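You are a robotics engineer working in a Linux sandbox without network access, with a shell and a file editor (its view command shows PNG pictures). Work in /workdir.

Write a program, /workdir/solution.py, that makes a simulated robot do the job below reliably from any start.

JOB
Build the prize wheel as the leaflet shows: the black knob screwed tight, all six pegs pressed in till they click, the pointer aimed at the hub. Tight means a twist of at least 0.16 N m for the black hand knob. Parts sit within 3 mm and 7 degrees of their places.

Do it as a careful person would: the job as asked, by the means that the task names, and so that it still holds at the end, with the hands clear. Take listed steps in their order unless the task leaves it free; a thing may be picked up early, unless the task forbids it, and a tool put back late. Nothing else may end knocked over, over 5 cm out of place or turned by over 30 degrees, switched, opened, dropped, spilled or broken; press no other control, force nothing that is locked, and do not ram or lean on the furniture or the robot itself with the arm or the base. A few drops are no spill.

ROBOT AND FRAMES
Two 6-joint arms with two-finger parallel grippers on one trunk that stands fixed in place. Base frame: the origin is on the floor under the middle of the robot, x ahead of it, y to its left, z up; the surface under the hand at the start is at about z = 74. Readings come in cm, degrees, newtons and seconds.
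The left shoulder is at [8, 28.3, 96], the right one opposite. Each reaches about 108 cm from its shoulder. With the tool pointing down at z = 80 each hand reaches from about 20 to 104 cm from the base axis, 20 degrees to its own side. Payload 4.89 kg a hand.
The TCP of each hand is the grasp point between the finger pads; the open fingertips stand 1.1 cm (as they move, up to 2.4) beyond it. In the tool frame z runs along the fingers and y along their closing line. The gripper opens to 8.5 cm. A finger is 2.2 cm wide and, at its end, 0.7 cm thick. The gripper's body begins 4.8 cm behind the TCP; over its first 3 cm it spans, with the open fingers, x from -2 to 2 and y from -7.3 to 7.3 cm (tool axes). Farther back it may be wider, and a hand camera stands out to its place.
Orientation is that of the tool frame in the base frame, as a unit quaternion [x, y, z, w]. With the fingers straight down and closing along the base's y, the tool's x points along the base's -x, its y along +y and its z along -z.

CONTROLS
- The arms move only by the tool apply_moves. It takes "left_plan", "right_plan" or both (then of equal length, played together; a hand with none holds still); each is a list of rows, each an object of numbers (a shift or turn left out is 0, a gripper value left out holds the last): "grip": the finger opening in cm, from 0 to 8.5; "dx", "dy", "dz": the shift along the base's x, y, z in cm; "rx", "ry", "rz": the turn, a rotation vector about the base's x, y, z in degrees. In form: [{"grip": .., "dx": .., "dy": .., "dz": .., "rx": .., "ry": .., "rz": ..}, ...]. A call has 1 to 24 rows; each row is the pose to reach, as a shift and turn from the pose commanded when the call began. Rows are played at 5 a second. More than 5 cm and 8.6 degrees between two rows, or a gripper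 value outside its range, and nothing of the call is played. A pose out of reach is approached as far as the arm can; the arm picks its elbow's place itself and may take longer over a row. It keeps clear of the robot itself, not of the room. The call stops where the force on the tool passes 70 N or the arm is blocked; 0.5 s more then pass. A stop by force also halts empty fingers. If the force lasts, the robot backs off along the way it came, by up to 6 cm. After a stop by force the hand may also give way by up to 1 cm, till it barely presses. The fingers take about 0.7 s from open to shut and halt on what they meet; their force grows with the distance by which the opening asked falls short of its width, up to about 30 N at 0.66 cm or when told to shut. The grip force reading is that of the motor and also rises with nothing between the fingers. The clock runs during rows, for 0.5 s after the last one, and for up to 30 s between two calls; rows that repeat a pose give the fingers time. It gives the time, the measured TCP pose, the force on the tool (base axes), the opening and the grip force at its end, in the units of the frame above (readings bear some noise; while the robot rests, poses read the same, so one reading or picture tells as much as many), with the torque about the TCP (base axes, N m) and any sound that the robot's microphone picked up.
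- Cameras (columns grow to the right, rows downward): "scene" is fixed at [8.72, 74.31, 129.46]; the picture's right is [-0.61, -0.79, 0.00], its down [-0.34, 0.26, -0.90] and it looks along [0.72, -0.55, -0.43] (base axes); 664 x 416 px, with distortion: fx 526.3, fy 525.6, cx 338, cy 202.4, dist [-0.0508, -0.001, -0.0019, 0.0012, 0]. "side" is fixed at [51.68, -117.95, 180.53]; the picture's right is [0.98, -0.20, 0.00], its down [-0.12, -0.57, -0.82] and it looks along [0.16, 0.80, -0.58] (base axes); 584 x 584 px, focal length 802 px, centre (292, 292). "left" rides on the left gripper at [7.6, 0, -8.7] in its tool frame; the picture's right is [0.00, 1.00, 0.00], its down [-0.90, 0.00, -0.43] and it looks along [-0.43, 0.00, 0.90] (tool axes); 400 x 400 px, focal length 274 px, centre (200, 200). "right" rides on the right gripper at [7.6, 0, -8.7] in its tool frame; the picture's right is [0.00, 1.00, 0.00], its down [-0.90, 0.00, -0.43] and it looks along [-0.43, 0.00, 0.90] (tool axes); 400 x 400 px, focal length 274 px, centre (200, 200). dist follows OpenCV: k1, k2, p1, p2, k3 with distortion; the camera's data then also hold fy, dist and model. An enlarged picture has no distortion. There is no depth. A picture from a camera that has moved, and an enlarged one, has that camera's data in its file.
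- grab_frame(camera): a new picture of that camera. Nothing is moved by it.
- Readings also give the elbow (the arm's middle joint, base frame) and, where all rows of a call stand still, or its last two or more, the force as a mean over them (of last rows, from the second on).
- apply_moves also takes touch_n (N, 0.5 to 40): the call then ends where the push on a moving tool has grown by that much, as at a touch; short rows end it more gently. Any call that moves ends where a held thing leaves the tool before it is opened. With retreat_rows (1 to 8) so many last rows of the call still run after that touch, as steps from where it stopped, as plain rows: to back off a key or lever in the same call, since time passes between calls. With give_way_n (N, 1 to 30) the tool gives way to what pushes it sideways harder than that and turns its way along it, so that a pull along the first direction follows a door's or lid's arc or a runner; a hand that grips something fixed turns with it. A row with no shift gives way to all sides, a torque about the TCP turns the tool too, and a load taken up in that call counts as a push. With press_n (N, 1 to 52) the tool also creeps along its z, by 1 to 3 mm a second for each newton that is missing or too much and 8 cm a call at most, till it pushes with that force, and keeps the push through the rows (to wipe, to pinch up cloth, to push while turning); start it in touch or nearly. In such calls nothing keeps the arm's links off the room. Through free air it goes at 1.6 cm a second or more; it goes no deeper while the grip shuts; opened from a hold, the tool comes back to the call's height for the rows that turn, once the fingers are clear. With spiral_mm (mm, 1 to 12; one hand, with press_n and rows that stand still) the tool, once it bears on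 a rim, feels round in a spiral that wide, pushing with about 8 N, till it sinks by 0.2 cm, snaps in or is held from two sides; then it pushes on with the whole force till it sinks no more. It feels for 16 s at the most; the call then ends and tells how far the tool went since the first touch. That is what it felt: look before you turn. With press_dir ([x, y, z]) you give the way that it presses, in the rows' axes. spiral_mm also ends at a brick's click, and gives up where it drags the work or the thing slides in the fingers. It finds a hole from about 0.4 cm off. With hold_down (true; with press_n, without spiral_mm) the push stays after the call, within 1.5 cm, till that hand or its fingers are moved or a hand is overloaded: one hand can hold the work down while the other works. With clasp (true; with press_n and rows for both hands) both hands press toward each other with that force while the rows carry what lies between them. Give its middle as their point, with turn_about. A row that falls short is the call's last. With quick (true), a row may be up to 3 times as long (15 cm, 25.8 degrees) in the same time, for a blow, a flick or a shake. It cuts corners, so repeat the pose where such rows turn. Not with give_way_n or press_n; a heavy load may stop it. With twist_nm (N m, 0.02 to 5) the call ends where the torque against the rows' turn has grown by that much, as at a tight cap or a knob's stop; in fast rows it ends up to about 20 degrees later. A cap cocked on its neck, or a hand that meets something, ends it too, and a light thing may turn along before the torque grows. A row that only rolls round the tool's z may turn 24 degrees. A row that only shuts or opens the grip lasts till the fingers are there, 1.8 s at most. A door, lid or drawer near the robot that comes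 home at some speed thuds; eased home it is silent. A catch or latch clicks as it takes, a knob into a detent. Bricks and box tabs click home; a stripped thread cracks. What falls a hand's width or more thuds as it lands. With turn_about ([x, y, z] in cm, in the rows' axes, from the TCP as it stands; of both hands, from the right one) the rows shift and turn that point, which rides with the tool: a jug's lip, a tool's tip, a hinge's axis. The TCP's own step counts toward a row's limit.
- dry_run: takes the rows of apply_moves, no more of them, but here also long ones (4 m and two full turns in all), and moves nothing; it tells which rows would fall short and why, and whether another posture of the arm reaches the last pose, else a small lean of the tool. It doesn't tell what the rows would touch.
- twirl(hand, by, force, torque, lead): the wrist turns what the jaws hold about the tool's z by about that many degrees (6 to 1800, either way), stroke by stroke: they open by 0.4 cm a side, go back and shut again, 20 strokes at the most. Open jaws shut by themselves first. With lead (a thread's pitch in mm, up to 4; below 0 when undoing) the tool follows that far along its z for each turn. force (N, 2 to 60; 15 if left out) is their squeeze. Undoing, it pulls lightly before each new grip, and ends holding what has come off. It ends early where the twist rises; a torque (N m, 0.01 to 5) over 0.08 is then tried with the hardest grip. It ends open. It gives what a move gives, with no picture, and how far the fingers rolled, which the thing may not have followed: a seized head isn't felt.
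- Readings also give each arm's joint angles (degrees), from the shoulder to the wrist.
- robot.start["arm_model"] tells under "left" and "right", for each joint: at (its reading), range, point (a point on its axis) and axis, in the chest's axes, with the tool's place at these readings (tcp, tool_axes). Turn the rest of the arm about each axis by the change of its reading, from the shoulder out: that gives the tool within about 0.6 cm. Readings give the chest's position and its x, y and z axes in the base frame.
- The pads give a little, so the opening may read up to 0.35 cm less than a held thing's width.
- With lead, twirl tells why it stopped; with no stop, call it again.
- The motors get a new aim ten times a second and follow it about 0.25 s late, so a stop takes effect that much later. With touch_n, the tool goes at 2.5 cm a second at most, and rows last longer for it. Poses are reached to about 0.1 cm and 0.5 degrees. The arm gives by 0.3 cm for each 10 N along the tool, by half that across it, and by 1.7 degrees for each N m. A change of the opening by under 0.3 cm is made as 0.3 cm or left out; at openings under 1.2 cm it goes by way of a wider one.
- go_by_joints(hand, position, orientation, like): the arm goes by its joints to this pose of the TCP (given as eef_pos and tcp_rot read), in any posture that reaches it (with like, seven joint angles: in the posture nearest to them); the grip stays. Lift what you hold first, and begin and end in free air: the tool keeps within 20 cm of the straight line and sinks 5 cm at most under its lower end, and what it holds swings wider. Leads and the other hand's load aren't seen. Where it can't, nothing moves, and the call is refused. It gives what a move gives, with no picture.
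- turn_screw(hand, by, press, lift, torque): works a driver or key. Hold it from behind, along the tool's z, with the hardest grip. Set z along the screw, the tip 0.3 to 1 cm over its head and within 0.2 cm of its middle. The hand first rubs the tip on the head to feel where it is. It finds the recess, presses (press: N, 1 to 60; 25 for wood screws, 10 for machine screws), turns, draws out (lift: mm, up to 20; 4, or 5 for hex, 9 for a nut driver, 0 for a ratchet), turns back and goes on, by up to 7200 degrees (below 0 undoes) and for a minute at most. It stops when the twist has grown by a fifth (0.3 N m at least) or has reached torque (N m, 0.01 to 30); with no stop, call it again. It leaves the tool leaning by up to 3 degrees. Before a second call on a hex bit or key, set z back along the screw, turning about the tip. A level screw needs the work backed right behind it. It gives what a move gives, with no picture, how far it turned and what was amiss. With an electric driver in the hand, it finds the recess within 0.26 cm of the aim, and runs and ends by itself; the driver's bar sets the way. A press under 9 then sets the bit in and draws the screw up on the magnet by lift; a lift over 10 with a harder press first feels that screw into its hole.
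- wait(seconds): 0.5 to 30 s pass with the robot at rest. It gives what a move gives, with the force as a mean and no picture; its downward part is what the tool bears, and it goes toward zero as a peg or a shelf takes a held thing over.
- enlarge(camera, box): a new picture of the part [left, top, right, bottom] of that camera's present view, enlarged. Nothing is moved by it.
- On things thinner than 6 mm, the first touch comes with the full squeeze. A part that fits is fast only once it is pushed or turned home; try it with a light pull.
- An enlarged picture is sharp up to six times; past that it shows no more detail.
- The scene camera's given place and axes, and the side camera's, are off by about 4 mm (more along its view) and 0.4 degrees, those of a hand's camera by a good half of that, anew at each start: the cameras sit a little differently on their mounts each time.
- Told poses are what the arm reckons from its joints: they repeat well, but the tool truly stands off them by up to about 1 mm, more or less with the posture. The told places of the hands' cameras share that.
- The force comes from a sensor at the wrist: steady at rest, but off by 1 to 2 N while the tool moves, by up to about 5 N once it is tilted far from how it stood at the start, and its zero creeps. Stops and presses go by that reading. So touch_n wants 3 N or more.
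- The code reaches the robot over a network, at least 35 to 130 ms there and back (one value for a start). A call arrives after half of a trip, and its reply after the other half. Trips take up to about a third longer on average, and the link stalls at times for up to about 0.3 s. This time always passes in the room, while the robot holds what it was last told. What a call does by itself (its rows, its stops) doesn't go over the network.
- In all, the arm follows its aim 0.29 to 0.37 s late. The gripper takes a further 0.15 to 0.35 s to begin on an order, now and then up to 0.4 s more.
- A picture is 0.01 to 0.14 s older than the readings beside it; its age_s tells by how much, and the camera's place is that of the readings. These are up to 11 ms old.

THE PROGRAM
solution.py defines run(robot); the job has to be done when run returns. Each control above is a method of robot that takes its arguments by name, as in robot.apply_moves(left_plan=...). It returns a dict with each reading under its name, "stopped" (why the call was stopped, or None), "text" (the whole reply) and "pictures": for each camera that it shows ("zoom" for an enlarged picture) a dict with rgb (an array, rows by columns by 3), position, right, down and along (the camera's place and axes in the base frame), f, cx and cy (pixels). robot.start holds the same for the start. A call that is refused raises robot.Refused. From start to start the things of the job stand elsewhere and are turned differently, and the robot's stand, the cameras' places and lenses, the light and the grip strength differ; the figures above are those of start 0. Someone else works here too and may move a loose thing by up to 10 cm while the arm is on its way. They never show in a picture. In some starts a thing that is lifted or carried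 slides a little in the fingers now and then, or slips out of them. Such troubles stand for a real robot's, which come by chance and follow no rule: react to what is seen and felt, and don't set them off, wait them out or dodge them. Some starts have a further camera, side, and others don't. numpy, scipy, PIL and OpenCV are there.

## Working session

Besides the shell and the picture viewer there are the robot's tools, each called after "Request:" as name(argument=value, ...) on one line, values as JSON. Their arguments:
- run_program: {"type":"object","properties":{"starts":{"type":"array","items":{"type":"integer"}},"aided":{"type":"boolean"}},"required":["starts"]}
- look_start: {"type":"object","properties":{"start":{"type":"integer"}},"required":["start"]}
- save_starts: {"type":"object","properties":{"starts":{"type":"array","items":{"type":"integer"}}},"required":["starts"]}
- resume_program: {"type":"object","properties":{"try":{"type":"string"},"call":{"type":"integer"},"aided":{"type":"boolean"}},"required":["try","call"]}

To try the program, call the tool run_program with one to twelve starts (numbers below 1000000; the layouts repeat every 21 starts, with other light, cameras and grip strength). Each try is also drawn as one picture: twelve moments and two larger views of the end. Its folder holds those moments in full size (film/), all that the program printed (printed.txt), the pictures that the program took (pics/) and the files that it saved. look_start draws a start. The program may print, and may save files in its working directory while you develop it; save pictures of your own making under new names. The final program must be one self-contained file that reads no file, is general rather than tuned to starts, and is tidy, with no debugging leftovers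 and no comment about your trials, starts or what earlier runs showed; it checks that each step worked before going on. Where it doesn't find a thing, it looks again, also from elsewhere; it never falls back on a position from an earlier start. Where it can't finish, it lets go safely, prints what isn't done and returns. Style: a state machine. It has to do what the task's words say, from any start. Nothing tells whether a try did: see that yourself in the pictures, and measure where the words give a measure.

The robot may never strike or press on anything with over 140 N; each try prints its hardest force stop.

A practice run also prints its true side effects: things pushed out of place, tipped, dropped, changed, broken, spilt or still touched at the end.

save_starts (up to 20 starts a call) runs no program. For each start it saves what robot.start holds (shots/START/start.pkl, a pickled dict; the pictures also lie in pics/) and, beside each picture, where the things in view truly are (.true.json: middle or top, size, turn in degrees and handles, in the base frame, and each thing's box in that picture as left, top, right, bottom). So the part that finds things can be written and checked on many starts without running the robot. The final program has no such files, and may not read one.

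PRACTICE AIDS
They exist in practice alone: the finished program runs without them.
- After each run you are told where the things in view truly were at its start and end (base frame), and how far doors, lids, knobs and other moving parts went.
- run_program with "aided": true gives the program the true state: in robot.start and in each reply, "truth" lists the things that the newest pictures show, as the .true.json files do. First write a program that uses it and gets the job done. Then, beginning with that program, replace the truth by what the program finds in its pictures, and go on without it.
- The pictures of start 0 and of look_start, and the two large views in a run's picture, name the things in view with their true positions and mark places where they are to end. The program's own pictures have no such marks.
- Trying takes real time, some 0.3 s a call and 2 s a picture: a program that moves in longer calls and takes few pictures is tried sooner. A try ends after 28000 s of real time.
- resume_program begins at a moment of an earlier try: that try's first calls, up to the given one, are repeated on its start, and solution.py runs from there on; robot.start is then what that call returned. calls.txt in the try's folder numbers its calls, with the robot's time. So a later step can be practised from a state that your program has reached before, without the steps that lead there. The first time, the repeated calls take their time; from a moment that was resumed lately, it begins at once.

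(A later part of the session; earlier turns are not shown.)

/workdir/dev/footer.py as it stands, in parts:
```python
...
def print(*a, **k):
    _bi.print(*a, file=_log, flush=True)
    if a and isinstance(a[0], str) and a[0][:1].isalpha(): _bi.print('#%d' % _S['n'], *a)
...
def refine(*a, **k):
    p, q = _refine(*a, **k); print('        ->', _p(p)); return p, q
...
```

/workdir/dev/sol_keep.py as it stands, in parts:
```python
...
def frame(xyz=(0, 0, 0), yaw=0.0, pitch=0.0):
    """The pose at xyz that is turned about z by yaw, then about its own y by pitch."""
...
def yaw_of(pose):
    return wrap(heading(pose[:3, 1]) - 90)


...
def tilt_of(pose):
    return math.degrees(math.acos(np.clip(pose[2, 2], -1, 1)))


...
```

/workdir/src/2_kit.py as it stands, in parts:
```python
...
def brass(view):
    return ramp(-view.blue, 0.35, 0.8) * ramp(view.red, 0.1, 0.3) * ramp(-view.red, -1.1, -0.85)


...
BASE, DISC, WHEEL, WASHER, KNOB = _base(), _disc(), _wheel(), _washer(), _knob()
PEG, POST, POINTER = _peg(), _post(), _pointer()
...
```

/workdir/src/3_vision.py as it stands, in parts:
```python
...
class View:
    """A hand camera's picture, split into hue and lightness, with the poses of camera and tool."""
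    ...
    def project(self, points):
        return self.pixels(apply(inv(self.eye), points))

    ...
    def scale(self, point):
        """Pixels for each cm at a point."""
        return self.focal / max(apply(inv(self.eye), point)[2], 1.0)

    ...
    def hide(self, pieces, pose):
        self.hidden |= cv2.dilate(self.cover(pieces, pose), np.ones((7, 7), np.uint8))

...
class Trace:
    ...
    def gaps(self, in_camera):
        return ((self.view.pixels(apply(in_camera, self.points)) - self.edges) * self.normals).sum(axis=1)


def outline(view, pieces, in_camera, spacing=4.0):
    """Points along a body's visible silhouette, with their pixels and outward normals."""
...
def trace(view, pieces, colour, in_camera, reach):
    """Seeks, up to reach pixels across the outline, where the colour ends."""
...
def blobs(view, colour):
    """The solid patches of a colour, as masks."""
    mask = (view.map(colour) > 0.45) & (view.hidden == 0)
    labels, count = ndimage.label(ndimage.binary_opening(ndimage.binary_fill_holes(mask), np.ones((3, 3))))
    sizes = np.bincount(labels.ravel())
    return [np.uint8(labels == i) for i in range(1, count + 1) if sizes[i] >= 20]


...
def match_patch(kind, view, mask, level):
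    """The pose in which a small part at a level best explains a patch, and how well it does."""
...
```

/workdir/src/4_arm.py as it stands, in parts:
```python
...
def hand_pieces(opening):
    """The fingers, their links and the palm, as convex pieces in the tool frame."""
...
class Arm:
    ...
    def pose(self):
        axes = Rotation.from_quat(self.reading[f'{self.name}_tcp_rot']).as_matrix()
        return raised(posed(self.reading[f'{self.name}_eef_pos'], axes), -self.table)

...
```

View /workdir/dev/a.png

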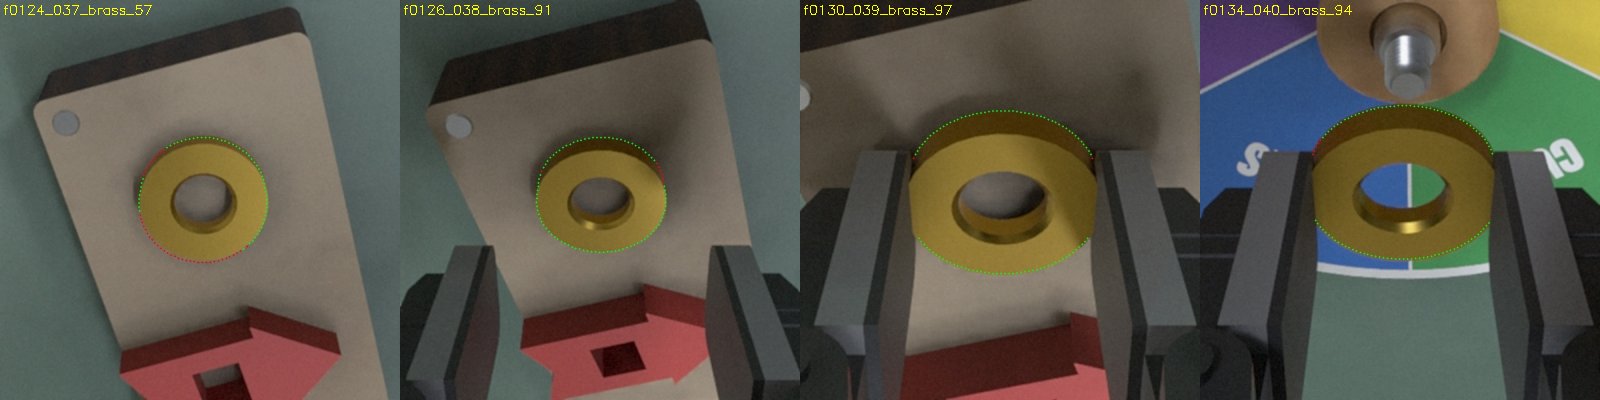

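Request:
run_program(starts=[0,1,2,3,4,5], aided=true)

```text
start 0: the program ran to its end; ended at 206 s after 139 calls; force stops 0; side effects: wheel knob is still touched; picture: runs/013_start0/film.png
truly, at the start (base frame, cm): walnut wheel base middle [86.4, 18.4, 77.6], turned -108.0 degrees; white bearing disc middle [66.5, 35.2, 74.4], turned 145.0 degrees; rainbow wheel middle [85.4, 54.4, 75.4], turned 4.0 degrees; thick brass washer middle [88.5, -11.5, 76.3], turned -90.0 degrees; square pointer post middle [88.5, -1.3, 77.3], turned -90.0 degrees; red pointer middle [88.1, -6.5, 76.6], turned 0.0 degrees; white wheel peg middle [71.2, -3.4, 76.2], turned -90.0 degrees; white wheel peg middle [75.8, -3.4, 76.2], turned -90.0 degrees; white wheel peg middle [71.2, -8.0, 76.2], turned -90.0 degrees; white wheel peg middle [75.8, -8.0, 76.2], turned -90.0 degrees; white wheel peg middle [71.2, -12.6, 76.2], turned -90.0 degrees; white wheel peg middle [75.8, -12.6, 76.2], turned -90.0 degrees; black hand knob middle [68.5, 12.1, 75.3], turned -141.0 degrees; gold ball finial middle [68.5, 67.0, 75.1], turned -90.0 degrees
truly, at the end (base frame, cm): walnut wheel base middle [86.4, 18.3, 77.6], turned -109.0 degrees; white bearing disc middle [87.0, 20.0, 76.4], turned 143.0 degrees; rainbow wheel middle [87.0, 20.1, 78.2], turned -107.0 degrees; thick brass washer middle [87.0, 20.1, 79.8], turned -109.0 degrees; square pointer post middle [88.5, -1.3, 77.3], turned -90.0 degrees; red pointer middle [88.1, -6.5, 76.6], turned 0.0 degrees; white wheel peg middle [71.2, -3.4, 76.2], turned -90.0 degrees; white wheel peg middle [75.8, -3.4, 76.2], turned -90.0 degrees; white wheel peg middle [71.2, -8.0, 76.2], turned -90.0 degrees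; white wheel peg middle [75.8, -8.0, 76.2], turned -90.0 degrees; white wheel peg middle [71.2, -12.6, 76.2], turned -90.0 degrees; white wheel peg middle [75.8, -12.6, 76.2], turned -90.0 degrees; black hand knob middle [87.0, 20.1, 82.2], turned 29.0 degrees; leaflet middle [114.2, 12.0, 87.3], turned -83.0 degrees
#138 Traceback (most recent call last):
  File "solution.py", line 1420, in run
    Job(robot).run()
    ~~~~~~~~~~~~~~^^
  File "solution.py", line 1007, in run
    state = getattr(self, state.name.lower())()
  File "solution.py", line 1385, in g
    r = f(self)
  File "solution.py", line 1271, in tighten
    arm.screw(axis, arm.roll + MAX_ROLL, 6, THREAD_PITCH, twist_nm=0.12)
    ~~~~~~~~~^^^^^^^^^^^^^^^^^^^^^^^^^^^^^^^^^^^^^^^^^^^^^^^^^^^^^^^^^^^
  File "solution.py", line 733, in screw
    return self.follow(path + path[-1:] * 2, **options)
           ~~~~~~~~~~~^^^^^^^^^^^^^^^^^^^^^^^^^^^^^^^^^
  File "solution.py", line 712, in follow
    if self.play(rows, **options):
       ~~~~~~~~~^^^^^^^^^^^^^^^^^
  File "solution.py", line 693, in play
    return self.call('apply_moves', **{f'{self.name}_plan': rows}, **options)
           ~~~~~~~~~^^^^^^^^^^^^^^^^^^^^^^^^^^^^^^^^^^^^^^^^^^^^^^^^^^^^^^^^^
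  File "solution.py", line 1349, in call
    r = _call(self, control, **a); _S['n'] += 1; R = self.reading
  File "solution.py", line 682, in call
    self.reading = getattr(self.robot, control)(**arguments)
                   ~~~~~~~~~~~~~~~~~~~~~~~~~~~~^^^^^^^^^^^^^
  File "solution.py", line 1415, in f
    self.last = getattr(self.r, name)(**k); return self.last
                ~~~~~~~~~~~~~~~~~~~~~^^^^^
           ~~~~~~~~~~~~^^
Refused: row 1 steps farther than a row can; nothing moved

start 1: the program ran to its end; ended at 224 s after 147 calls; force stops 0; side effects: wheel knob is still touched; picture: runs/013_start1/film.png
truly, at the start (base frame, cm): walnut wheel base middle [82.0, 11.5, 77.6], turned -93.0 degrees; white bearing disc middle [68.7, 34.3, 74.4], turned 69.0 degrees; rainbow wheel middle [90.7, 37.7, 75.4], turned -95.0 degrees; thick brass washer middle [88.5, -16.5, 76.3], turned -90.0 degrees; square pointer post middle [88.5, -6.3, 77.3], turned -90.0 degrees; red pointer middle [88.9, -12.0, 76.6], turned 3.0 degrees; white wheel peg middle [71.2, -8.4, 76.2], turned -90.0 degrees; white wheel peg middle [75.8, -8.4, 76.2], turned -90.0 degrees; white wheel peg middle [71.2, -13.0, 76.2], turned -90.0 degrees; white wheel peg middle [75.8, -13.0, 76.2], turned -90.0 degrees; white wheel peg middle [71.2, -17.6, 76.2], turned -90.0 degrees; white wheel peg middle [75.8, -17.6, 76.2], turned -90.0 degrees; black hand knob middle [60.9, 3.1, 75.3], turned -146.0 degrees
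truly, at the end (base frame, cm): walnut wheel base middle [82.0, 11.3, 77.6], turned -94.0 degrees; rainbow wheel middle [82.1, 13.2, 78.2], turned -93.0 degrees; thick brass washer middle [82.1, 13.3, 79.8], turned -139.0 degrees; square pointer post middle [88.5, -6.3, 77.3], turned -90.0 degrees; red pointer middle [88.9, -12.0, 76.6], turned 3.0 degrees; white wheel peg middle [71.2, -8.4, 76.2], turned -90.0 degrees; white wheel peg middle [75.8, -8.4, 76.2], turned -90.0 degrees; white wheel peg middle [71.2, -13.0, 76.2], turned -90.0 degrees; white wheel peg middle [75.8, -13.0, 76.2], turned -90.0 degrees; white wheel peg middle [71.2, -17.6, 76.2], turned -90.0 degrees; white wheel peg middle [75.8, -17.6, 76.2], turned -90.0 degrees; black hand knob middle [82.1, 13.2, 82.2], turned 24.0 degrees; leaflet middle [115.6, 14.3, 87.3], turned -93.0 degrees
#97 find: the washer is not where it was
#146 Traceback (most recent call last):
  File "solution.py", line 1420, in run
    Job(robot).run()
    ~~~~~~~~~~~~~~^^
  File "solution.py", line 1007, in run
    state = getattr(self, state.name.lower())()
  File "solution.py", line 1385, in g
    r = f(self)
  File "solution.py", line 1271, in tighten
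    arm.screw(axis, arm.roll + MAX_ROLL, 6, THREAD_PITCH, twist_nm=0.12)
    ~~~~~~~~~^^^^^^^^^^^^^^^^^^^^^^^^^^^^^^^^^^^^^^^^^^^^^^^^^^^^^^^^^^^
  File "solution.py", line 733, in screw
    return self.follow(path + path[-1:] * 2, **options)
           ~~~~~~~~~~~^^^^^^^^^^^^^^^^^^^^^^^^^^^^^^^^^
  File "solution.py", line 712, in follow
    if self.play(rows, **options):
       ~~~~~~~~~^^^^^^^^^^^^^^^^^
  File "solution.py", line 693, in play
    return self.call('apply_moves', **{f'{self.name}_plan': rows}, **options)
           ~~~~~~~~~^^^^^^^^^^^^^^^^^^^^^^^^^^^^^^^^^^^^^^^^^^^^^^^^^^^^^^^^^
  File "solution.py", line 1349, in call
    r = _call(self, control, **a); _S['n'] += 1; R = self.reading
  File "solution.py", line 682, in call
    self.reading = getattr(self.robot, control)(**arguments)
                   ~~~~~~~~~~~~~~~~~~~~~~~~~~~~^^^^^^^^^^^^^
  File "solution.py", line 1415, in f
    self.last = getattr(self.r, name)(**k); return self.last
                ~~~~~~~~~~~~~~~~~~~~~^^^^^
           ~~~~~~~~~~~~^^
Refused: row 1 steps farther than a row can; nothing moved

start 2: the program ran to its end; ended at 269 s after 184 calls; force stops 0; side effects: wheel knob is still touched; picture: runs/013_start2/film.png
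truly, at the start (base frame, cm): walnut wheel base middle [86.5, 15.8, 77.6], turned -176.0 degrees; white bearing disc middle [73.4, 36.7, 74.4], turned 16.0 degrees; rainbow wheel middle [88.1, 45.7, 75.4], turned 171.0 degrees; thick brass washer middle [88.5, -11.5, 76.3], turned -90.0 degrees; square pointer post middle [88.5, -1.3, 77.3], turned -90.0 degrees; red pointer middle [88.5, -5.6, 76.6], turned -4.0 degrees; white wheel peg middle [71.2, -3.4, 76.2], turned -90.0 degrees; white wheel peg middle [75.8, -3.4, 76.2], turned -90.0 degrees; white wheel peg middle [71.2, -8.0, 76.2], turned -90.0 degrees; white wheel peg middle [75.8, -8.0, 76.2], turned -90.0 degrees; white wheel peg middle [71.2, -12.6, 76.2], turned -90.0 degrees; white wheel peg middle [75.8, -12.6, 76.2], turned -90.0 degrees; black hand knob middle [68.3, 15.3, 75.3], turned -150.0 degrees
truly, at the end (base frame, cm): walnut wheel base middle [86.6, 15.6, 77.6], turned -176.0 degrees; white bearing disc middle [88.5, 15.7, 76.4], turned 4.0 degrees; rainbow wheel middle [88.5, 15.7, 78.2], turned -175.0 degrees; thick brass washer middle [88.5, 15.7, 79.8], turned -101.0 degrees; square pointer post middle [88.5, -1.3, 77.3], turned -90.0 degrees; red pointer middle [88.5, -5.6, 76.6], turned -4.0 degrees; white wheel peg middle [71.2, -3.4, 76.2], turned -90.0 degrees; white wheel peg middle [75.8, -3.4, 76.2], turned -90.0 degrees; white wheel peg middle [71.2, -8.0, 76.2], turned -90.0 degrees; white wheel peg middle [75.8, -8.0, 76.2], turned -90.0 degrees; white wheel peg middle [71.2, -12.6, 76.2], turned -90.0 degrees; white wheel peg middle [75.8, -12.6, 76.2], turned -90.0 degrees; black hand knob middle [88.5, 15.7, 82.2], turned 26.0 degrees; leaflet middle [112.4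, 16.5, 87.3], turned -94.0 degrees
#57 insert: the disc does not go home
#67 insert: the disc does not go home
#103 find: the washer is not where it was
#130 pick: the washer is not where it was
#139 pick: the washer is not where it was
#183 Traceback (most recent call last):
  File "solution.py", line 1420, in run
    Job(robot).run()
    ~~~~~~~~~~~~~~^^
  File "solution.py", line 1007, in run
    state = getattr(self, state.name.lower())()
  File "solution.py", line 1385, in g
    r = f(self)
  File "solution.py", line 1271, in tighten
    arm.screw(axis, arm.roll + MAX_ROLL, 6, THREAD_PITCH, twist_nm=0.12)
    ~~~~~~~~~^^^^^^^^^^^^^^^^^^^^^^^^^^^^^^^^^^^^^^^^^^^^^^^^^^^^^^^^^^^
  File "solution.py", line 733, in screw
    return self.follow(path + path[-1:] * 2, **options)
           ~~~~~~~~~~~^^^^^^^^^^^^^^^^^^^^^^^^^^^^^^^^^
  File "solution.py", line 712, in follow
    if self.play(rows, **options):
       ~~~~~~~~~^^^^^^^^^^^^^^^^^
  File "solution.py", line 693, in play
    return self.call('apply_moves', **{f'{self.name}_plan': rows}, **options)
           ~~~~~~~~~^^^^^^^^^^^^^^^^^^^^^^^^^^^^^^^^^^^^^^^^^^^^^^^^^^^^^^^^^
  File "solution.py", line 1349, in call
    r = _call(self, control, **a); _S['n'] += 1; R = self.reading
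  File "solution.py", line 682, in call
    self.reading = getattr(self.robot, control)(**arguments)
                   ~~~~~~~~~~~~~~~~~~~~~~~~~~~~^^^^^^^^^^^^^
  File "solution.py", line 1415, in f
    self.last = getattr(self.r, name)(**k); return self.last
                ~~~~~~~~~~~~~~~~~~~~~^^^^^
           ~~~~~~~~~~~~^^
Refused: row 1 steps farther than a row can; nothing moved

start 3: the program ran to its end; ended at 205 s after 130 calls; force stops 0; side effects: wheel knob is still touched; picture: runs/013_start3/film.png
truly, at the start (base frame, cm): walnut wheel base middle [87.0, 4.1, 77.6], turned -92.0 degrees; white bearing disc middle [67.1, 12.7, 74.4], turned 119.0 degrees; rainbow wheel middle [77.4, 30.9, 75.4], turned 11.0 degrees; thick brass washer middle [88.5, -25.9, 76.3], turned -89.0 degrees; square pointer post middle [88.5, -16.3, 77.3], turned -90.0 degrees; red pointer middle [88.1, -21.5, 76.6], turned 0.0 degrees; white wheel peg middle [71.2, -18.4, 76.2], turned -90.0 degrees; white wheel peg middle [75.8, -18.4, 76.2], turned -90.0 degrees; white wheel peg middle [71.2, -23.0, 76.2], turned -90.0 degrees; white wheel peg middle [75.8, -23.0, 76.2], turned -90.0 degrees; white wheel peg middle [71.2, -27.6, 76.2], turned -90.0 degrees; white wheel peg middle [75.8, -27.6, 76.2], turned -90.0 degrees; black hand knob middle [68.9, 2.1, 75.3], turned 132.0 degrees; gold ball finial middle [68.5, 52.0, 75.1], turned -90.0 degrees
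truly, at the end (base frame, cm): walnut wheel base middle [87.0, 4.0, 77.7], turned -92.0 degrees; white bearing disc middle [87.1, 5.9, 76.5], turned 117.0 degrees; rainbow wheel middle [87.1, 5.9, 78.3], turned -93.0 degrees; thick brass washer middle [87.0, 5.9, 79.9], turned -136.0 degrees; square pointer post middle [88.5, -16.3, 77.3], turned -90.0 degrees; red pointer middle [88.1, -21.5, 76.6], turned 0.0 degrees; white wheel peg middle [71.2, -18.4, 76.2], turned -90.0 degrees; white wheel peg middle [75.8, -18.4, 76.2], turned -90.0 degrees; white wheel peg middle [71.2, -23.0, 76.2], turned -90.0 degrees; white wheel peg middle [75.8, -23.0, 76.2], turned -90.0 degrees; white wheel peg middle [71.2, -27.6, 76.2], turned -90.0 degrees; white wheel peg middle [75.8, -27.6, 76.2], turned -90.0 degrees; black hand knob middle [87.0, 5.9, 82.3], turned -41.0 degrees; leaflet middle [113.1, 13.8, 87.3], turned -86.0 degrees
#129 Traceback (most recent call last):
  File "solution.py", line 1420, in run
    Job(robot).run()
    ~~~~~~~~~~~~~~^^
  File "solution.py", line 1007, in run
    state = getattr(self, state.name.lower())()
  File "solution.py", line 1385, in g
    r = f(self)
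  File "solution.py", line 1271, in tighten
    arm.screw(axis, arm.roll + MAX_ROLL, 6, THREAD_PITCH, twist_nm=0.12)
    ~~~~~~~~~^^^^^^^^^^^^^^^^^^^^^^^^^^^^^^^^^^^^^^^^^^^^^^^^^^^^^^^^^^^
  File "solution.py", line 733, in screw
    return self.follow(path + path[-1:] * 2, **options)
           ~~~~~~~~~~~^^^^^^^^^^^^^^^^^^^^^^^^^^^^^^^^^
  File "solution.py", line 712, in follow
    if self.play(rows, **options):
       ~~~~~~~~~^^^^^^^^^^^^^^^^^
  File "solution.py", line 693, in play
    return self.call('apply_moves', **{f'{self.name}_plan': rows}, **options)
           ~~~~~~~~~^^^^^^^^^^^^^^^^^^^^^^^^^^^^^^^^^^^^^^^^^^^^^^^^^^^^^^^^^
  File "solution.py", line 1349, in call
    r = _call(self, control, **a); _S['n'] += 1; R = self.reading
  File "solution.py", line 682, in call
    self.reading = getattr(self.robot, control)(**arguments)
                   ~~~~~~~~~~~~~~~~~~~~~~~~~~~~^^^^^^^^^^^^^
  File "solution.py", line 1415, in f
    self.last = getattr(self.r, name)(**k); return self.last
                ~~~~~~~~~~~~~~~~~~~~~^^^^^
           ~~~~~~~~~~~~^^
Refused: row 1 steps farther than a row can; nothing moved

start 4: the program ran to its end; ended at 233 s after 149 calls; force stops 0; side effects: wheel knob is still touched; picture: runs/013_start4/film.png
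truly, at the start (base frame, cm): walnut wheel base middle [82.7, 9.7, 77.6], turned -100.0 degrees; white bearing disc middle [60.6, 33.4, 74.4], turned 18.0 degrees; rainbow wheel middle [77.6, 39.0, 75.4], turned -11.0 degrees; thick brass washer middle [83.5, -21.5, 76.3], turned -90.0 degrees; square pointer post middle [83.5, -11.3, 77.3], turned -90.0 degrees; red pointer middle [83.1, -16.5, 76.6], turned 0.0 degrees; white wheel peg middle [66.2, -13.4, 76.2], turned -90.0 degrees; white wheel peg middle [70.8, -13.4, 76.2], turned -90.0 degrees; white wheel peg middle [66.2, -18.0, 76.2], turned -90.0 degrees; white wheel peg middle [70.8, -18.0, 76.2], turned -90.0 degrees; white wheel peg middle [66.2, -22.6, 76.2], turned -90.0 degrees; white wheel peg middle [70.8, -22.6, 76.2], turned -90.0 degrees; black hand knob middle [64.2, 1.5, 75.3], turned -34.0 degrees
truly, at the end (base frame, cm): walnut wheel base middle [82.6, 9.7, 77.6], turned -101.0 degrees; white bearing disc middle [83.0, 11.6, 76.4], turned -10.0 degrees; rainbow wheel middle [83.0, 11.6, 78.2], turned -100.0 degrees; thick brass washer middle [83.0, 11.6, 79.8], turned -116.0 degrees; square pointer post middle [83.5, -11.3, 77.3], turned -90.0 degrees; red pointer middle [83.1, -16.5, 76.6], turned 0.0 degrees; white wheel peg middle [66.2, -13.4, 76.2], turned -90.0 degrees; white wheel peg middle [70.8, -13.4, 76.2], turned -90.0 degrees; white wheel peg middle [66.2, -18.0, 76.2], turned -90.0 degrees; white wheel peg middle [70.8, -18.0, 76.2], turned -90.0 degrees; white wheel peg middle [66.2, -22.6, 76.2], turned -90.0 degrees; white wheel peg middle [70.8, -22.6, 76.2], turned -90.0 degrees; black hand knob middle [83.0, 11.6, 82.2], turned 143.0 degrees; leaflet middle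 [109.8, 10.8, 87.3], turned -96.0 degrees
#63 aim: the left arm was stopped on its way
#148 Traceback (most recent call last):
  File "solution.py", line 1420, in run
    Job(robot).run()
    ~~~~~~~~~~~~~~^^
  File "solution.py", line 1007, in run
    state = getattr(self, state.name.lower())()
  File "solution.py", line 1385, in g
    r = f(self)
  File "solution.py", line 1271, in tighten
    arm.screw(axis, arm.roll + MAX_ROLL, 6, THREAD_PITCH, twist_nm=0.12)
    ~~~~~~~~~^^^^^^^^^^^^^^^^^^^^^^^^^^^^^^^^^^^^^^^^^^^^^^^^^^^^^^^^^^^
  File "solution.py", line 733, in screw
    return self.follow(path + path[-1:] * 2, **options)
           ~~~~~~~~~~~^^^^^^^^^^^^^^^^^^^^^^^^^^^^^^^^^
  File "solution.py", line 712, in follow
    if self.play(rows, **options):
       ~~~~~~~~~^^^^^^^^^^^^^^^^^
  File "solution.py", line 693, in play
    return self.call('apply_moves', **{f'{self.name}_plan': rows}, **options)
           ~~~~~~~~~^^^^^^^^^^^^^^^^^^^^^^^^^^^^^^^^^^^^^^^^^^^^^^^^^^^^^^^^^
  File "solution.py", line 1349, in call
    r = _call(self, control, **a); _S['n'] += 1; R = self.reading
  File "solution.py", line 682, in call
    self.reading = getattr(self.robot, control)(**arguments)
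                   ~~~~~~~~~~~~~~~~~~~~~~~~~~~~^^^^^^^^^^^^^
  File "solution.py", line 1415, in f
    self.last = getattr(self.r, name)(**k); return self.last
                ~~~~~~~~~~~~~~~~~~~~~^^^^^
           ~~~~~~~~~~~~^^
Refused: row 1 steps farther than a row can; nothing moved

start 5: the program ran to its end; ended at 192 s after 122 calls; force stops 0; side effects: wheel knob is still touched; picture: runs/013_start5/film.png
truly, at the start (base frame, cm): walnut wheel base middle [86.5, 4.4, 77.6], turned -98.0 degrees; white bearing disc middle [66.7, 32.5, 74.4], turned -134.0 degrees; rainbow wheel middle [87.5, 37.0, 75.4], turned -136.0 degrees; thick brass washer middle [88.5, -21.5, 76.3], turned -90.0 degrees; square pointer post middle [88.5, -11.3, 77.3], turned -90.0 degrees; red pointer middle [88.1, -16.5, 76.6], turned 0.0 degrees; white wheel peg middle [71.2, -13.4, 76.2], turned -90.0 degrees; white wheel peg middle [75.8, -13.4, 76.2], turned -90.0 degrees; white wheel peg middle [71.2, -18.0, 76.2], turned -90.0 degrees; white wheel peg middle [75.8, -18.0, 76.2], turned -90.0 degrees; white wheel peg middle [71.2, -22.6, 76.2], turned -90.0 degrees; white wheel peg middle [75.8, -22.6, 76.2], turned -90.0 degrees; black hand knob middle [68.3, 4.4, 75.3], turned 140.0 degrees
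truly, at the end (base frame, cm): walnut wheel base middle [86.4, 4.4, 77.7], turned -98.0 degrees; white bearing disc middle [86.7, 6.2, 76.5], turned -142.0 degrees; rainbow wheel middle [86.7, 6.2, 78.3], turned -98.0 degrees; thick brass washer middle [86.7, 6.3, 79.9], turned -144.0 degrees; square pointer post middle [88.5, -11.3, 77.3], turned -90.0 degrees; red pointer middle [88.1, -16.5, 76.6], turned 0.0 degrees; white wheel peg middle [71.2, -13.4, 76.2], turned -90.0 degrees; white wheel peg middle [75.8, -13.4, 76.2], turned -90.0 degrees; white wheel peg middle [71.2, -18.0, 76.2], turned -90.0 degrees; white wheel peg middle [75.8, -18.0, 76.2], turned -90.0 degrees; white wheel peg middle [71.2, -22.6, 76.2], turned -90.0 degrees; white wheel peg middle [75.8, -22.6, 76.2], turned -90.0 degrees; black hand knob middle [86.7, 6.2, 82.3], turned -40.0 degrees; leaflet middle [112.6, 5.3, 87.3], turned -91.0 degrees
#121 Traceback (most recent call last):
  File "solution.py", line 1420, in run
    Job(robot).run()
    ~~~~~~~~~~~~~~^^
  File "solution.py", line 1007, in run
    state = getattr(self, state.name.lower())()
  File "solution.py", line 1385, in g
    r = f(self)
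  File "solution.py", line 1271, in tighten
    arm.screw(axis, arm.roll + MAX_ROLL, 6, THREAD_PITCH, twist_nm=0.12)
    ~~~~~~~~~^^^^^^^^^^^^^^^^^^^^^^^^^^^^^^^^^^^^^^^^^^^^^^^^^^^^^^^^^^^
  File "solution.py", line 733, in screw
    return self.follow(path + path[-1:] * 2, **options)
           ~~~~~~~~~~~^^^^^^^^^^^^^^^^^^^^^^^^^^^^^^^^^
  File "solution.py", line 712, in follow
    if self.play(rows, **options):
       ~~~~~~~~~^^^^^^^^^^^^^^^^^
  File "solution.py", line 693, in play
    return self.call('apply_moves', **{f'{self.name}_plan': rows}, **options)
           ~~~~~~~~~^^^^^^^^^^^^^^^^^^^^^^^^^^^^^^^^^^^^^^^^^^^^^^^^^^^^^^^^^
  File "solution.py", line 1349, in call
    r = _call(self, control, **a); _S['n'] += 1; R = self.reading
  File "solution.py", line 682, in call
    self.reading = getattr(self.robot, control)(**arguments)
                   ~~~~~~~~~~~~~~~~~~~~~~~~~~~~^^^^^^^^^^^^^
  File "solution.py", line 1415, in f
    self.last = getattr(self.r, name)(**k); return self.last
                ~~~~~~~~~~~~~~~~~~~~~^^^^^
           ~~~~~~~~~~~~^^
Refused: row 1 steps farther than a row can; nothing moved
```

```bash
cd /workdir; tail -n 42 runs/013_start0/log.txt | head -16 | cut -c1-250; echo; grep -h HOLD runs/013_*/log.txt | grep SLID; echo; grep -n -B14 -A3 "^aim: the left" runs/013_start4/log.txt | cut -c1-330; echo; sed -n '/== pick disc/,/== find wheel/p' runs/013_start2/log.txt | cut -c1-420
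```

```text
== tighten knob  cpu 8
   #133 t197 l {'press_n': 3} [86.96 20.25 10.15 y-18.8 l-0.5] F[-4.  2.  3.] T[-0.04, 0.01, 0.01] o3.51  
   #134 t202 l {'press_n': 3} [87.10 20.20 10.10 y-173.9 l-0.3] F[-0.5  2.5  2.3] T[0.0, -0.03, 0.03] o3.51  
   #135 t203 l {'press_n': 3} [87.09 20.19 10.09 y178.6 l-0.7] F[1.  5.3 3.1] T[0.16, 0.09, 0.03] o3.51  
   #136 t204 l  [87.06 20.10 10.09 y178.5 l-0.7] F[ 0.8  3.3 -1.2] T[0.14, -0.03, -0.01] o3.51  
   #137 t205 l  [87.06 20.10 10.09 y178.5 l-0.7] F[ 1.1  3.3 -1.1] T[0.14, 0.0, 0.0] o3.51  
   #138 t206 l {'twist_nm': 0.12} [87.06 20.09 10.09 y178.5 l-0.7] F[ 1.1  3.3 -1.2] T[0.14, 0.0, 0.0] o3.51  ['left hand out of reach, approached as far as the arm can: row 1 (row 1: joint 6 at its end (1 is at the shoulder); short by 0.1 cm and 6.0
Traceback (most recent call last):
  File "solution.py", line 1420, in run
    Job(robot).run()
    ~~~~~~~~~~~~~~^^
  File "solution.py", line 1007, in run
    state = getattr(self, state.name.lower())()
  File "solution.py", line 1385, in g
    r = f(self)
  File "solution.py", line 1271, in tighten


61-      fit v55 white q0.97 [-0.01  0.    0.    0.   -0.    0.  ]
62-        -> [60.62 33.41 0.00 y0.0 t0.0]
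63-== pick disc  cpu 5
64-   #56 t91 l  [60.61 33.34 4.76 y0.1 l0.1] F[0.7 0.1 0.8] T[-0.02, 0.09, 0.0] o6.44  
65-      fit v57 white q1.00 [-0.  0. -0.  0.  0. -0.]
66-        -> [60.60 33.38 -0.00 y-0.0 t0.0]
67-   #58 t93 l  [60.61 33.38 3.28 y0.1 l0.1] F[-0.2  0.3  0.4] T[-0.04, -0.05, 0.02] o6.44  
68-   #59 t94 l {'touch_n': 8} [60.57 33.43 2.09 y0.1 l0.1] F[0.2 0.4 0.3] T[-0.05, 0.02, 0.01] o6.44  
69-   #60 t96 l  [60.57 33.43 2.09 y0.1 l0.1] F[0.2 0.3 0.6] T[-0.04, 0.01, 0.01] o5.15  
70-      fit v61 white q1.00 [-0.02  0.06  0.08 -0.  ]
71-      HOLD v61 disc true offset [ 0.   -0.04  0.  ] yaw 18.0 tilt 0 
72-   #62 t98 l  [60.56 33.39 2.90 y0.1 l0.1] F[0.6 0.2 0.2] T[-0.02, 0.06, -0.03] o5.15  
73-== aim disc  cpu 5
74-   #63 t100 l  [65.76 28.34 12.77 y-2.5 l0.1] F[-0.1 -0.1  1.2] T[-0.01, -0.04, -0.01] o1.65 STOP stopped in row 8 (left hand): the held thing left the tool; the commanded pose is now the measured one ['heard: thud']
75:aim: the left arm was stopped on its way
76-== recover disc  cpu 5
77-   #64 t101 l  [65.77 28.32 12.76 y-2.5 l0.1] F[-0.4  0.2  1.1] T[-0.05, -0.07, -0.01] o0.00  
78-   #65 t102 l  [65.76 28.31 22.98 y-0.0 l0.2] F[0.3 0.1 0.4] T[0.0, -0.01, -0.01] o8.51  

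== pick disc  cpu 3
   #44 t68 l  [73.31 36.69 4.80 y-0.2 l-0.3] F[0.  0.2 0.5] T[-0.04, 0.01, 0.01] o6.44  
      fit v45 white q0.98 [ 0. -0.  0.  0. -0.  0.]
        -> [73.31 36.68 0.00 y0.0 t0.0]
   #46 t70 l  [73.34 36.69 3.27 y-0.2 l-0.2] F[-0.2  0.1  0.4] T[-0.01, -0.03, 0.01] o6.44  
   #47 t71 l {'touch_n': 8} [73.33 36.67 2.15 y-0.2 l-0.2] F[-0.2  0.3  0.6] T[-0.04, -0.03, 0.01] o6.44  
   #48 t73 l  [73.34 36.67 2.16 y-0.2 l-0.2] F[-0.3 -0.1  0.3] T[0.02, -0.03, 0.0] o5.16  
      fit v49 white q0.98 [-0.04  0.04 -0.03 -0.  ]
      HOLD v49 disc true offset [-0.09  0.03 -0.  ] yaw 16.0 tilt 0 
   #50 t75 l  [73.30 36.70 2.94 y-0.2 l-0.2] F[ 0.2  0.3 -0.3] T[-0.04, 0.03, -0.03] o5.16  
== aim disc  cpu 3
   #51 t79 l  [88.39 15.91 11.16 y-11.4 l-0.3] F[-0.3  0.3  0.3] T[-0.05, -0.05, 0.01] o5.16  
      fit v53 white q0.94 [-0.09  0.13 -0.85  0.  ]
      HOLD v53 disc true offset [-0.05 -0.01 -0.  ] yaw 5.0 tilt 0 
      fit v52 walnut q0.97 [ 0.07 -0.   -0.    0.    0.   -0.23]
        -> [88.42 15.93 -0.00 y-176.2 t0.0]
== insert disc  cpu 3
   #54 t80 l {'touch_n': 8} [88.49 15.90 9.81 y-11.4 l-0.3] F[-0.1  0.6  0.2] T[-0.08, -0.02, 0.02] o5.16  
   #55 t83 l {'touch_n': 5} [88.50 15.92 8.24 y-11.4 l-0.3] F[-0.2  0.4  0.7] T[-0.05, 0.03, 0.02] o5.16 STOP stopped in row 9 (left hand): touch 
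      gap 4.08
   #56 t84 l {'press_n': 6} [88.47 15.92 8.20 y-11.4 l-0.3] F[-1.8  0.7  5.6] T[-0.05, 0.08, 0.02] o5.16  
      gap 4.04
   #57 t87 l {'press_n': 12} [88.41 15.95 5.23 y-11.4 l-0.3] F[-0.9  0.2  0.5] T[-0.04, -0.04, 0.01] o5.16  
      gap 1.07
insert: the disc does not go home
== recover disc  cpu 4
   #58 t90 l  [88.44 15.89 12.74 y-11.4 l-0.3] F[ 0.1  0.4 -0.4] T[-0.05, 0.0, -0.01] o5.16  
   #59 t91 l  [88.47 15.87 21.00 y-8.8 l0.0] F[-0.5  0.  -0.1] T[0.0, -0.08, -0.02] o5.16  
      fit v60 walnut q1.00 [ 0.03 -0.05 -0.    0.    0.    0.09]
        -> [88.45 15.88 -0.00 y-176.1 t0.0]
== aim disc  cpu 4
   #61 t93 l  [88.55 15.81 11.19 y-11.3 l-0.2] F[-0.2  0.   0.8] T[0.01, -0.01, 0.01] o5.16  
      fit v63 white q0.95 [-0.09  0.12 -0.71  0.  ]
      HOLD v63 disc true offset [-0.08  0.    0.03] yaw 5.0 tilt 0 
      fit v62 walnut q0.98 [ 0.04  0.02 -0.    0.    0.   -0.06]
        -> [88.49 15.89 -0.00 y-176.2 t0.0]
== insert disc  cpu 4
   #64 t95 l {'touch_n': 8} [88.53 15.83 9.84 y-11.3 l-0.2] F[-0.3  0.2  0.5] T[-0.01, -0.04, 0.0] o5.16  
   #65 t97 l {'touch_n': 5} [88.56 15.86 8.22 y-11.8 l-0.2] F[-0.4  0.5  1. ] T[-0.04, 0.01, 0.0] o5.16 STOP stopped in row 10 (left hand): touch 
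      gap 4.06
   #66 t99 l {'press_n': 6} [88.55 15.86 8.19 y-11.8 l-0.2] F[-1.5  1.   6. ] T[-0.04, 0.1, 0.02] o5.16  
      gap 4.03
   #67 t102 l {'press_n': 12} [88.48 15.88 5.64 y-11.8 l-0.3] F[-2.3  1.6  0.6] T[0.0, 0.04, 0.02] o5.16  
      gap 1.48
insert: the disc does not go home
== recover disc  cpu 4
   #68 t104 l  [88.53 15.86 12.78 y-11.8 l-0.2] F[ 0.1  0.  -0.6] T[-0.01, 0.01, -0.01] o5.16  
   #69 t106 l  [88.57 15.88 21.05 y-8.4 l0.2] F[-0.2  0.1 -0.2] T[0.0, -0.04, -0.02] o5.16  
      fit v70 walnut q1.00 [ 0.05  0.01 -0.    0.    0.    0.02]
        -> [88.54 15.90 -0.00 y-176.2 t0.0]
== aim disc  cpu 4
   #71 t108 l  [88.60 15.85 11.23 y-11.0 l0.0] F[0.3 0.3 0.2] T[-0.05, 0.03, 0.02] o5.16  
      fit v73 white q0.94 [-0.09  0.12  1.77  0.  ]
      HOLD v73 disc true offset [-0.03 -0.05 -0.03] yaw 5.0 tilt 2 
      fit v72 walnut q0.99 [ 0.01 -0.02 -0.    0.    0.   -0.1 ]
        -> [88.55 15.88 -0.00 y-176.3 t0.0]
== insert disc  cpu 4
   #74 t110 l {'touch_n': 8} [88.62 15.85 9.88 y-11.5 l-0.1] F[-0.3  0.4  0.6] T[-0.06, -0.04, 0.01] o5.16  
   #75 t112 l {'touch_n': 5} [88.56 15.86 8.00 y-11.5 l-0.1] F[-0.5  0.3 -0.1] T[-0.05, -0.05, 0.0] o5.16 STOP stopped in row 10 (left hand): touch 
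      gap 3.84
   #76 t114 l {'press_n': 6} [88.58 15.87 7.38 y-11.5 l-0.2] F[-3.  -0.2  1.4] T[-0.01, 0.02, 0.02] o5.16  
      gap 3.22
   #77 t116 l {'press_n': 12} [88.59 15.86 4.13 y-11.5 l0.1] F[-2.3  0.7  7.4] T[0.0, 0.0, 0.04] o5.16  
      gap -0.03
   #78 t118 l  [88.59 15.86 4.14 y-11.5 l0.0] F[-0.2  0.2  0.6] T[-0.02, -0.03, 0.01] o5.84  
   #79 t120 l  [88.59 15.85 4.85 y-11.5 l0.0] F[ 0.1  0.3 -0.2] T[-0.04, 0.02, 0.0] o5.84  
== check disc  cpu 4
   #80 t121 l  [88.57 15.85 20.93 y-8.5 l0.1] F[ 0.2  0.2 -0.3] T[-0.03, 0.03, 0.01] o5.84  
      fit v81 walnut q1.00 [ 0.03 -0.03 -0.    0.    0.    0.02]
        -> [88.58 15.85 -0.00 y-176.3 t0.0]
== choose disc  cpu 4
== find wheel  cpu 4
```

```bash
cd /workdir; sed -n '/== survey/,/== calibrate/p' runs/013_start1/log.txt | cut -c1-120 | grep -v peg; grep -n -B8 "^pick: the washer" runs/013_start2/log.txt | cut -c1-160; cat > dev/load.py <<'EOF'
import pickle, glob, sys
exec(''.join(open(f).read() for f in sorted(glob.glob('/workdir/src/[1-9]_*.py'))))
np.set_printoptions(precision=2,suppress=True,linewidth=200)
KINDS={k.name:k for k in (BASE,DISC,WHEEL,WASHER,KNOB,PEG,POST,POINTER)}
def load(run,n):
    if isinstance(run,int): run=(run,'*')
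    raw,opening,name,hold=pickle.load(open(glob.glob('/workdir/runs/%03d_start%s/v%04d.pkl'%(*run,n))[0],'rb'))
    v=View(*raw); v.hide(hand_pieces(opening),v.tool); v.rgb=raw[0]['rgb']; v.load=KINDS.get(name); v.hold=hold; v.n=n; v.opening=opening
    return v
def show(ims,cols=4,size=400):
    out=[]
    for im in ims:
        if im.ndim==2: im=np.dstack([np.uint8(np.clip(im,0,1)*255)]*3)
        out.append(cv2.resize(im,(size,size),interpolation=cv2.INTER_CUBIC))
    while len(out)%cols: out.append(np.zeros_like(out[0]))
    cv2.imwrite('/workdir/dev/a.png',np.vstack([np.hstack(out[i:i+cols]) for i in range(0,len(out),cols)])[...,::-1])
def pic(v): return np.uint8(255*(v.rgb/255.)**.75)
def P(pose): return '[%.2f %.2f %.2f y%.1f t%.1f]' % (*pose[:3, 3], yaw_of(pose), tilt_of(pose))
def draw(v,pieces,pose,im=None,col=(255,0,255)):
    im=pic(v).copy() if im is None else im
    for p in outline(v,pieces,inv(v.eye)@pose)[1]: cv2.circle(im,tuple(np.int32(p)),1,col,-1)
    return im
EOF
cat > dev/t11.py <<'EOF'
exec(open('/workdir/dev/load.py').read())
ims=[]
for r,n in (((13,2),130),((13,2),139),((12,1),124)):
    v=load(r,n); ims+=[pic(v), brass(v), -v.blue/2]; print(v.rgb.shape, v.focal)
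show(ims,6,320)
EOF
python3 dev/t11.py
```

```text
== survey   cpu 1
   #1 t2 r  [44.01 -45.95 26.03 y-26.2 l0.2] F[0.1 0.  0.4] T[0.01, 0.03, 0.0] o8.50  
   #2 t4 l  [75.00 36.03 22.99 y6.0 l-0.0] F[-0.6  0.   0.3] T[0.02, -0.1, 0.02] o8.50  
   #4 t8 l  [44.03 46.01 25.99 y26.5 l0.2] F[-0.1 -0.3 -0.5] T[0.05, 0.0, 0.01] o8.50  
   #5 t11 r  [76.00 -17.95 23.04 y8.3 l0.2] F[-1.5 -0.5  0.3] T[0.07, -0.21, 0.0] o8.50  
   #7 t14 r  [43.99 -46.00 26.07 y-26.6 l0.2] F[-0.1  0.5  0.2] T[-0.06, 0.0, 0.0] o8.50  
   #8 t18 l  [78.02 7.92 22.96 y-15.7 l0.0] F[-0.4 -0.3 -0.2] T[0.04, -0.06, 0.03] o8.50  
   #10 t21 l  [88.02 45.04 22.99 y11.7 l-0.2] F[-0.5 -0.3  0.3] T[0.06, -0.08, 0.0] o8.50  
   #12 t24 l  [87.99 14.99 22.93 y-9.2 l-0.1] F[-0.4  0.7 -0.2] T[-0.08, -0.04, 0.01] o8.50  
   #14 t28 l  [44.01 46.01 25.97 y26.3 l0.0] F[-0.2 -0.4 -0.1] T[0.08, -0.04, 0.04] o8.50  
   #15 t32 r  [88.02 -15.01 23.02 y9.2 l0.0] F[-0.6 -0.8 -0.2] T[0.13, -0.08, 0.01] o8.50  
   #17 t34 r  [62.00 -14.99 22.95 y13.1 l0.0] F[-0.3  0.2  0.2] T[0.0, -0.05, 0.0] o8.50  
   #19 t37 r  [44.03 -45.94 26.00 y-26.3 l-0.2] F[0.  0.1 0. ] T[0.0, 0.01, 0.0] o8.50  
   #20 t40 l  [61.94 15.06 23.02 y-13.4 l-0.1] F[-0.6 -0.1  0.1] T[0.02, -0.08, 0.01] o8.50  
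   #22 t43 l  [61.99 45.01 23.03 y17.0 l0.0] F[-0.7 -0.9 -0.1] T[0.17, -0.12, 0.01] o8.50  
   base [81.91 13.34 0.00 y-92.0 t0.0]
    post [89.03 -5.67 2.05 y20.0 t0.0] 0.66
    pointer [90.08 -11.44 2.05 y0.0 t0.0] 0.80
    knob [60.65 3.27 0.00 y30.0 t0.0] 0.90
    disc [68.61 34.20 -0.00 y0.0 t0.0] 0.96
    wheel [90.34 37.49 0.00 y-96.9 t0.0] 0.36
    washer [68.72 68.13 0.00 y0.0 t0.0] 0.58
    washer [68.70 62.47 0.00 y0.0 t0.0] 0.55
== calibrate   cpu 4
196-   #126 t192 r  [43.97 -45.97 25.99 y-26.5 l0.1] F[ 0.3  0.3 -0.5] T[-0.03, 0.07, 0.0] o3.40  
197-   #127 t195 l  [68.23 6.48 12.78 y-14.7 l-0.1] F[-0.3  0.9  0.2] T[-0.13, -0.04, -0.01] o4.00  
198-      fit v128 brass q0.54 [ 0.07 -0.02 -0.    0.    0.    0.  ]
199-        -> [68.39 6.50 -0.00 y0.0 t0.0]
200-== pick washer  cpu 7
201-   #129 t197 l  [68.44 6.48 4.81 y-14.7 l-0.1] F[-0.4  0.5  0.6] T[-0.07, -0.05, 0.0] o4.00  
202-      fit v130 brass q0.43 [-0.05  0.04 -0.    0.    0.   -0.  ]
203-        -> [68.28 6.60 -0.00 y-0.0 t0.0]
204:pick: the washer is not where it was
--
214-== find washer  cpu 8
215-   #136 t207 l  [68.31 6.47 12.77 y-15.1 l-0.0] F[0.1 0.4 0.2] T[-0.04, 0.02, 0.01] o4.00  
216-      fit v137 brass q0.55 [ 0.07 -0.02 -0.    0.    0.    0.  ]
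217-        -> [68.39 6.53 -0.00 y0.0 t0.0]
218-== pick washer  cpu 8
219-   #138 t209 l  [68.43 6.51 4.79 y-15.1 l-0.1] F[-0.2  0.   0.5] T[0.0, -0.03, 0.0] o4.00  
220-      fit v139 brass q0.35 [ 0.   -0.02 -0.    0.    0.    0.  ]
221-        -> [68.31 6.54 -0.00 y0.0 t0.0]
222:pick: the washer is not where it was
(400, 400, 3) 677.2
(400, 400, 3) 677.2
(400, 400, 3) 997.3
```

View /workdir/dev/a.png

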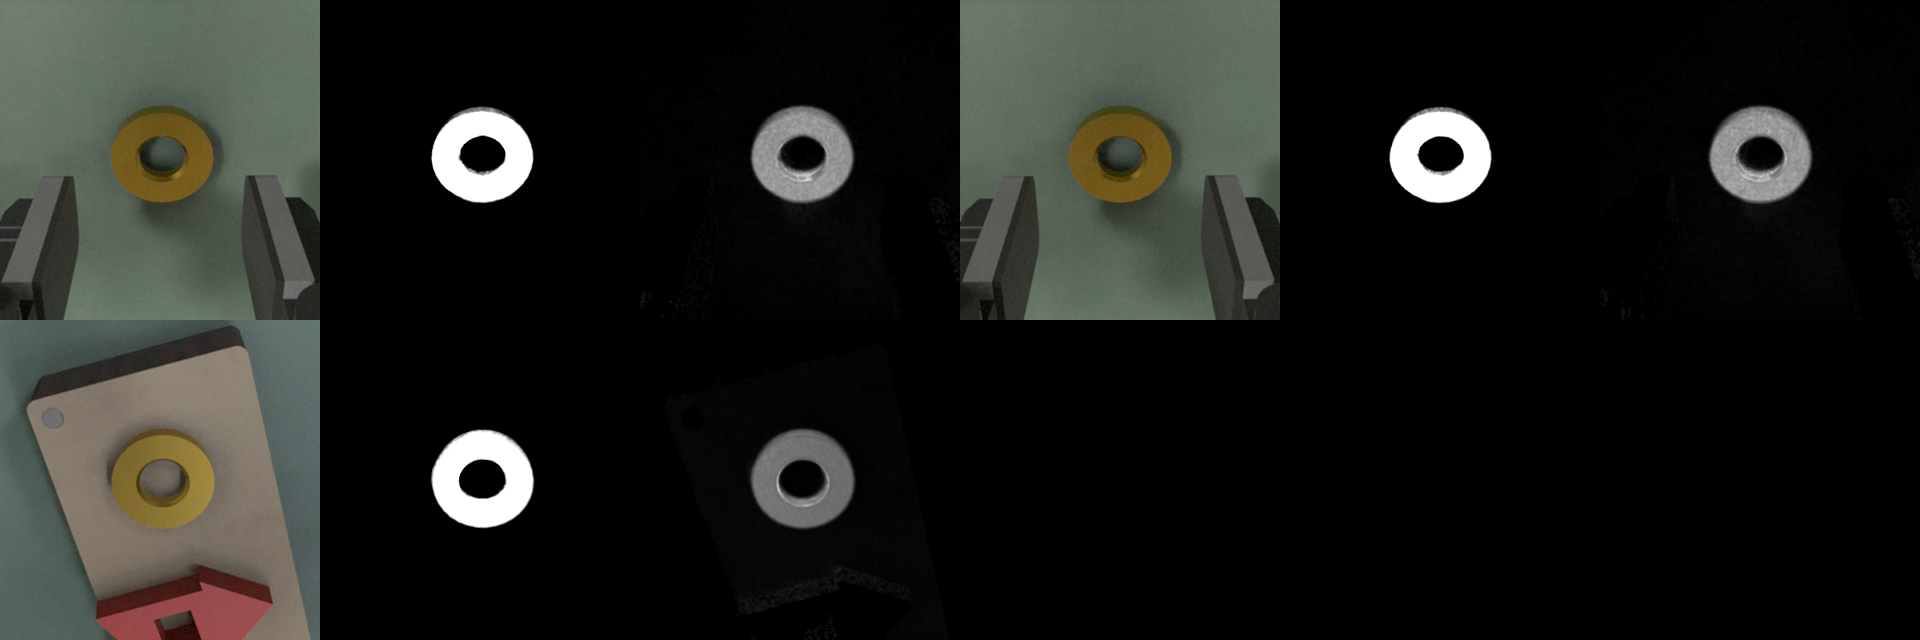

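```bash
cd /workdir; cat > dev/t11.py <<'EOF'
exec(open('/workdir/dev/load.py').read())
for r,n,p in (((13,2),130,(68.28,6.6,0)),((13,2),128,(68.39,6.5,0)),((12,1),124,(88.55,-16.35,2.05)),((12,1),126,(88.55,-16.35,2.05))):
    v=load(r,n); pose,q=refine(WASHER.marks,[v],frame(p),.4,rise=1,turn=0); print(P(pose),q, v.scale(pose[:3,3]))
    pose,q=refine(WASHER.marks,[v],frame(p),.4,turn=0)
    t=trace(v,*WASHER.marks[0],inv(v.eye)@pose,6); print(np.round(t.gaps(inv(v.eye)@pose)[::4],1))
ims=[]
for n in (6,16):
    v=load((13,1),n); c=np.int32(v.project(np.array([88.5,-16.5,2.3]))); s=np.s_[max(c[1]-40,0):c[1]+40,c[0]-40:c[0]+40]
    ims+=[pic(v)[s],brass(v)[s],-v.blue[s]/2,v.red[s]]
    print([ (m.sum(),P(match_patch(WASHER,v,m,2.05)[0]),match_patch(WASHER,v,m,2.05)[1]) for m in blobs(v,brass)])
show(ims,8,240)
EOF
python3 dev/t11.py
```

```text
[68.68 6.46 -0.62 y-0.0 t0.0] 0.85106385 42.649090523133495
[2.  2.4 2.1 1.8 0.8 0.6 0.3 0.3 0.9 0.5 0.6 0.4 0.1 1.5 3.4 4.4 6.  2.1 2.4 3.3 5.  6.  5.2 3.5 1.9]
[68.64 6.44 -0.90 y-0.0 t0.0] 1.0 43.388148684707716
[ 1.6  2.8  4.2  5.2  5.8  6.   6.   6.   6.   5.1  4.1  3.   1.7  0.2  0.2  0.4  0.3 -0.1  0.1  0.1  0.1  0.6  0.3  0.4  0.   1.4]
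[88.59 -16.13 1.52 y0.0 t0.0] 0.9896907 43.73399629165264
[ 0.4  0.8  1.6  1.9  2.4  2.9  2.8  3.   3.1  3.   2.5  2.2  0.4  1.2  2.6  2.3  1.3  0.4  0.  -0.   0.5  1.4  1.8  0.9 -0. ]
[88.57 -16.27 1.88 y-0.0 t0.0] 0.96842104 44.33772984482608
[0.7 0.9 1.2 1.3 1.  1.1 1.  1.1 0.9 0.8 0.6 0.5 0.2 2.4 0.8 0.7 0.7 0.7 0.6 0.2 0.1 1.2 3.1 1.4 0.5]
[(np.uint64(261), '[89.03 -16.07 2.05 y0.0 t0.0]', np.float64(0.6726804123711341))]
[(np.uint64(424), '[88.74 -16.18 2.05 y0.0 t0.0]', np.float64(0.7322970639032815))]
```

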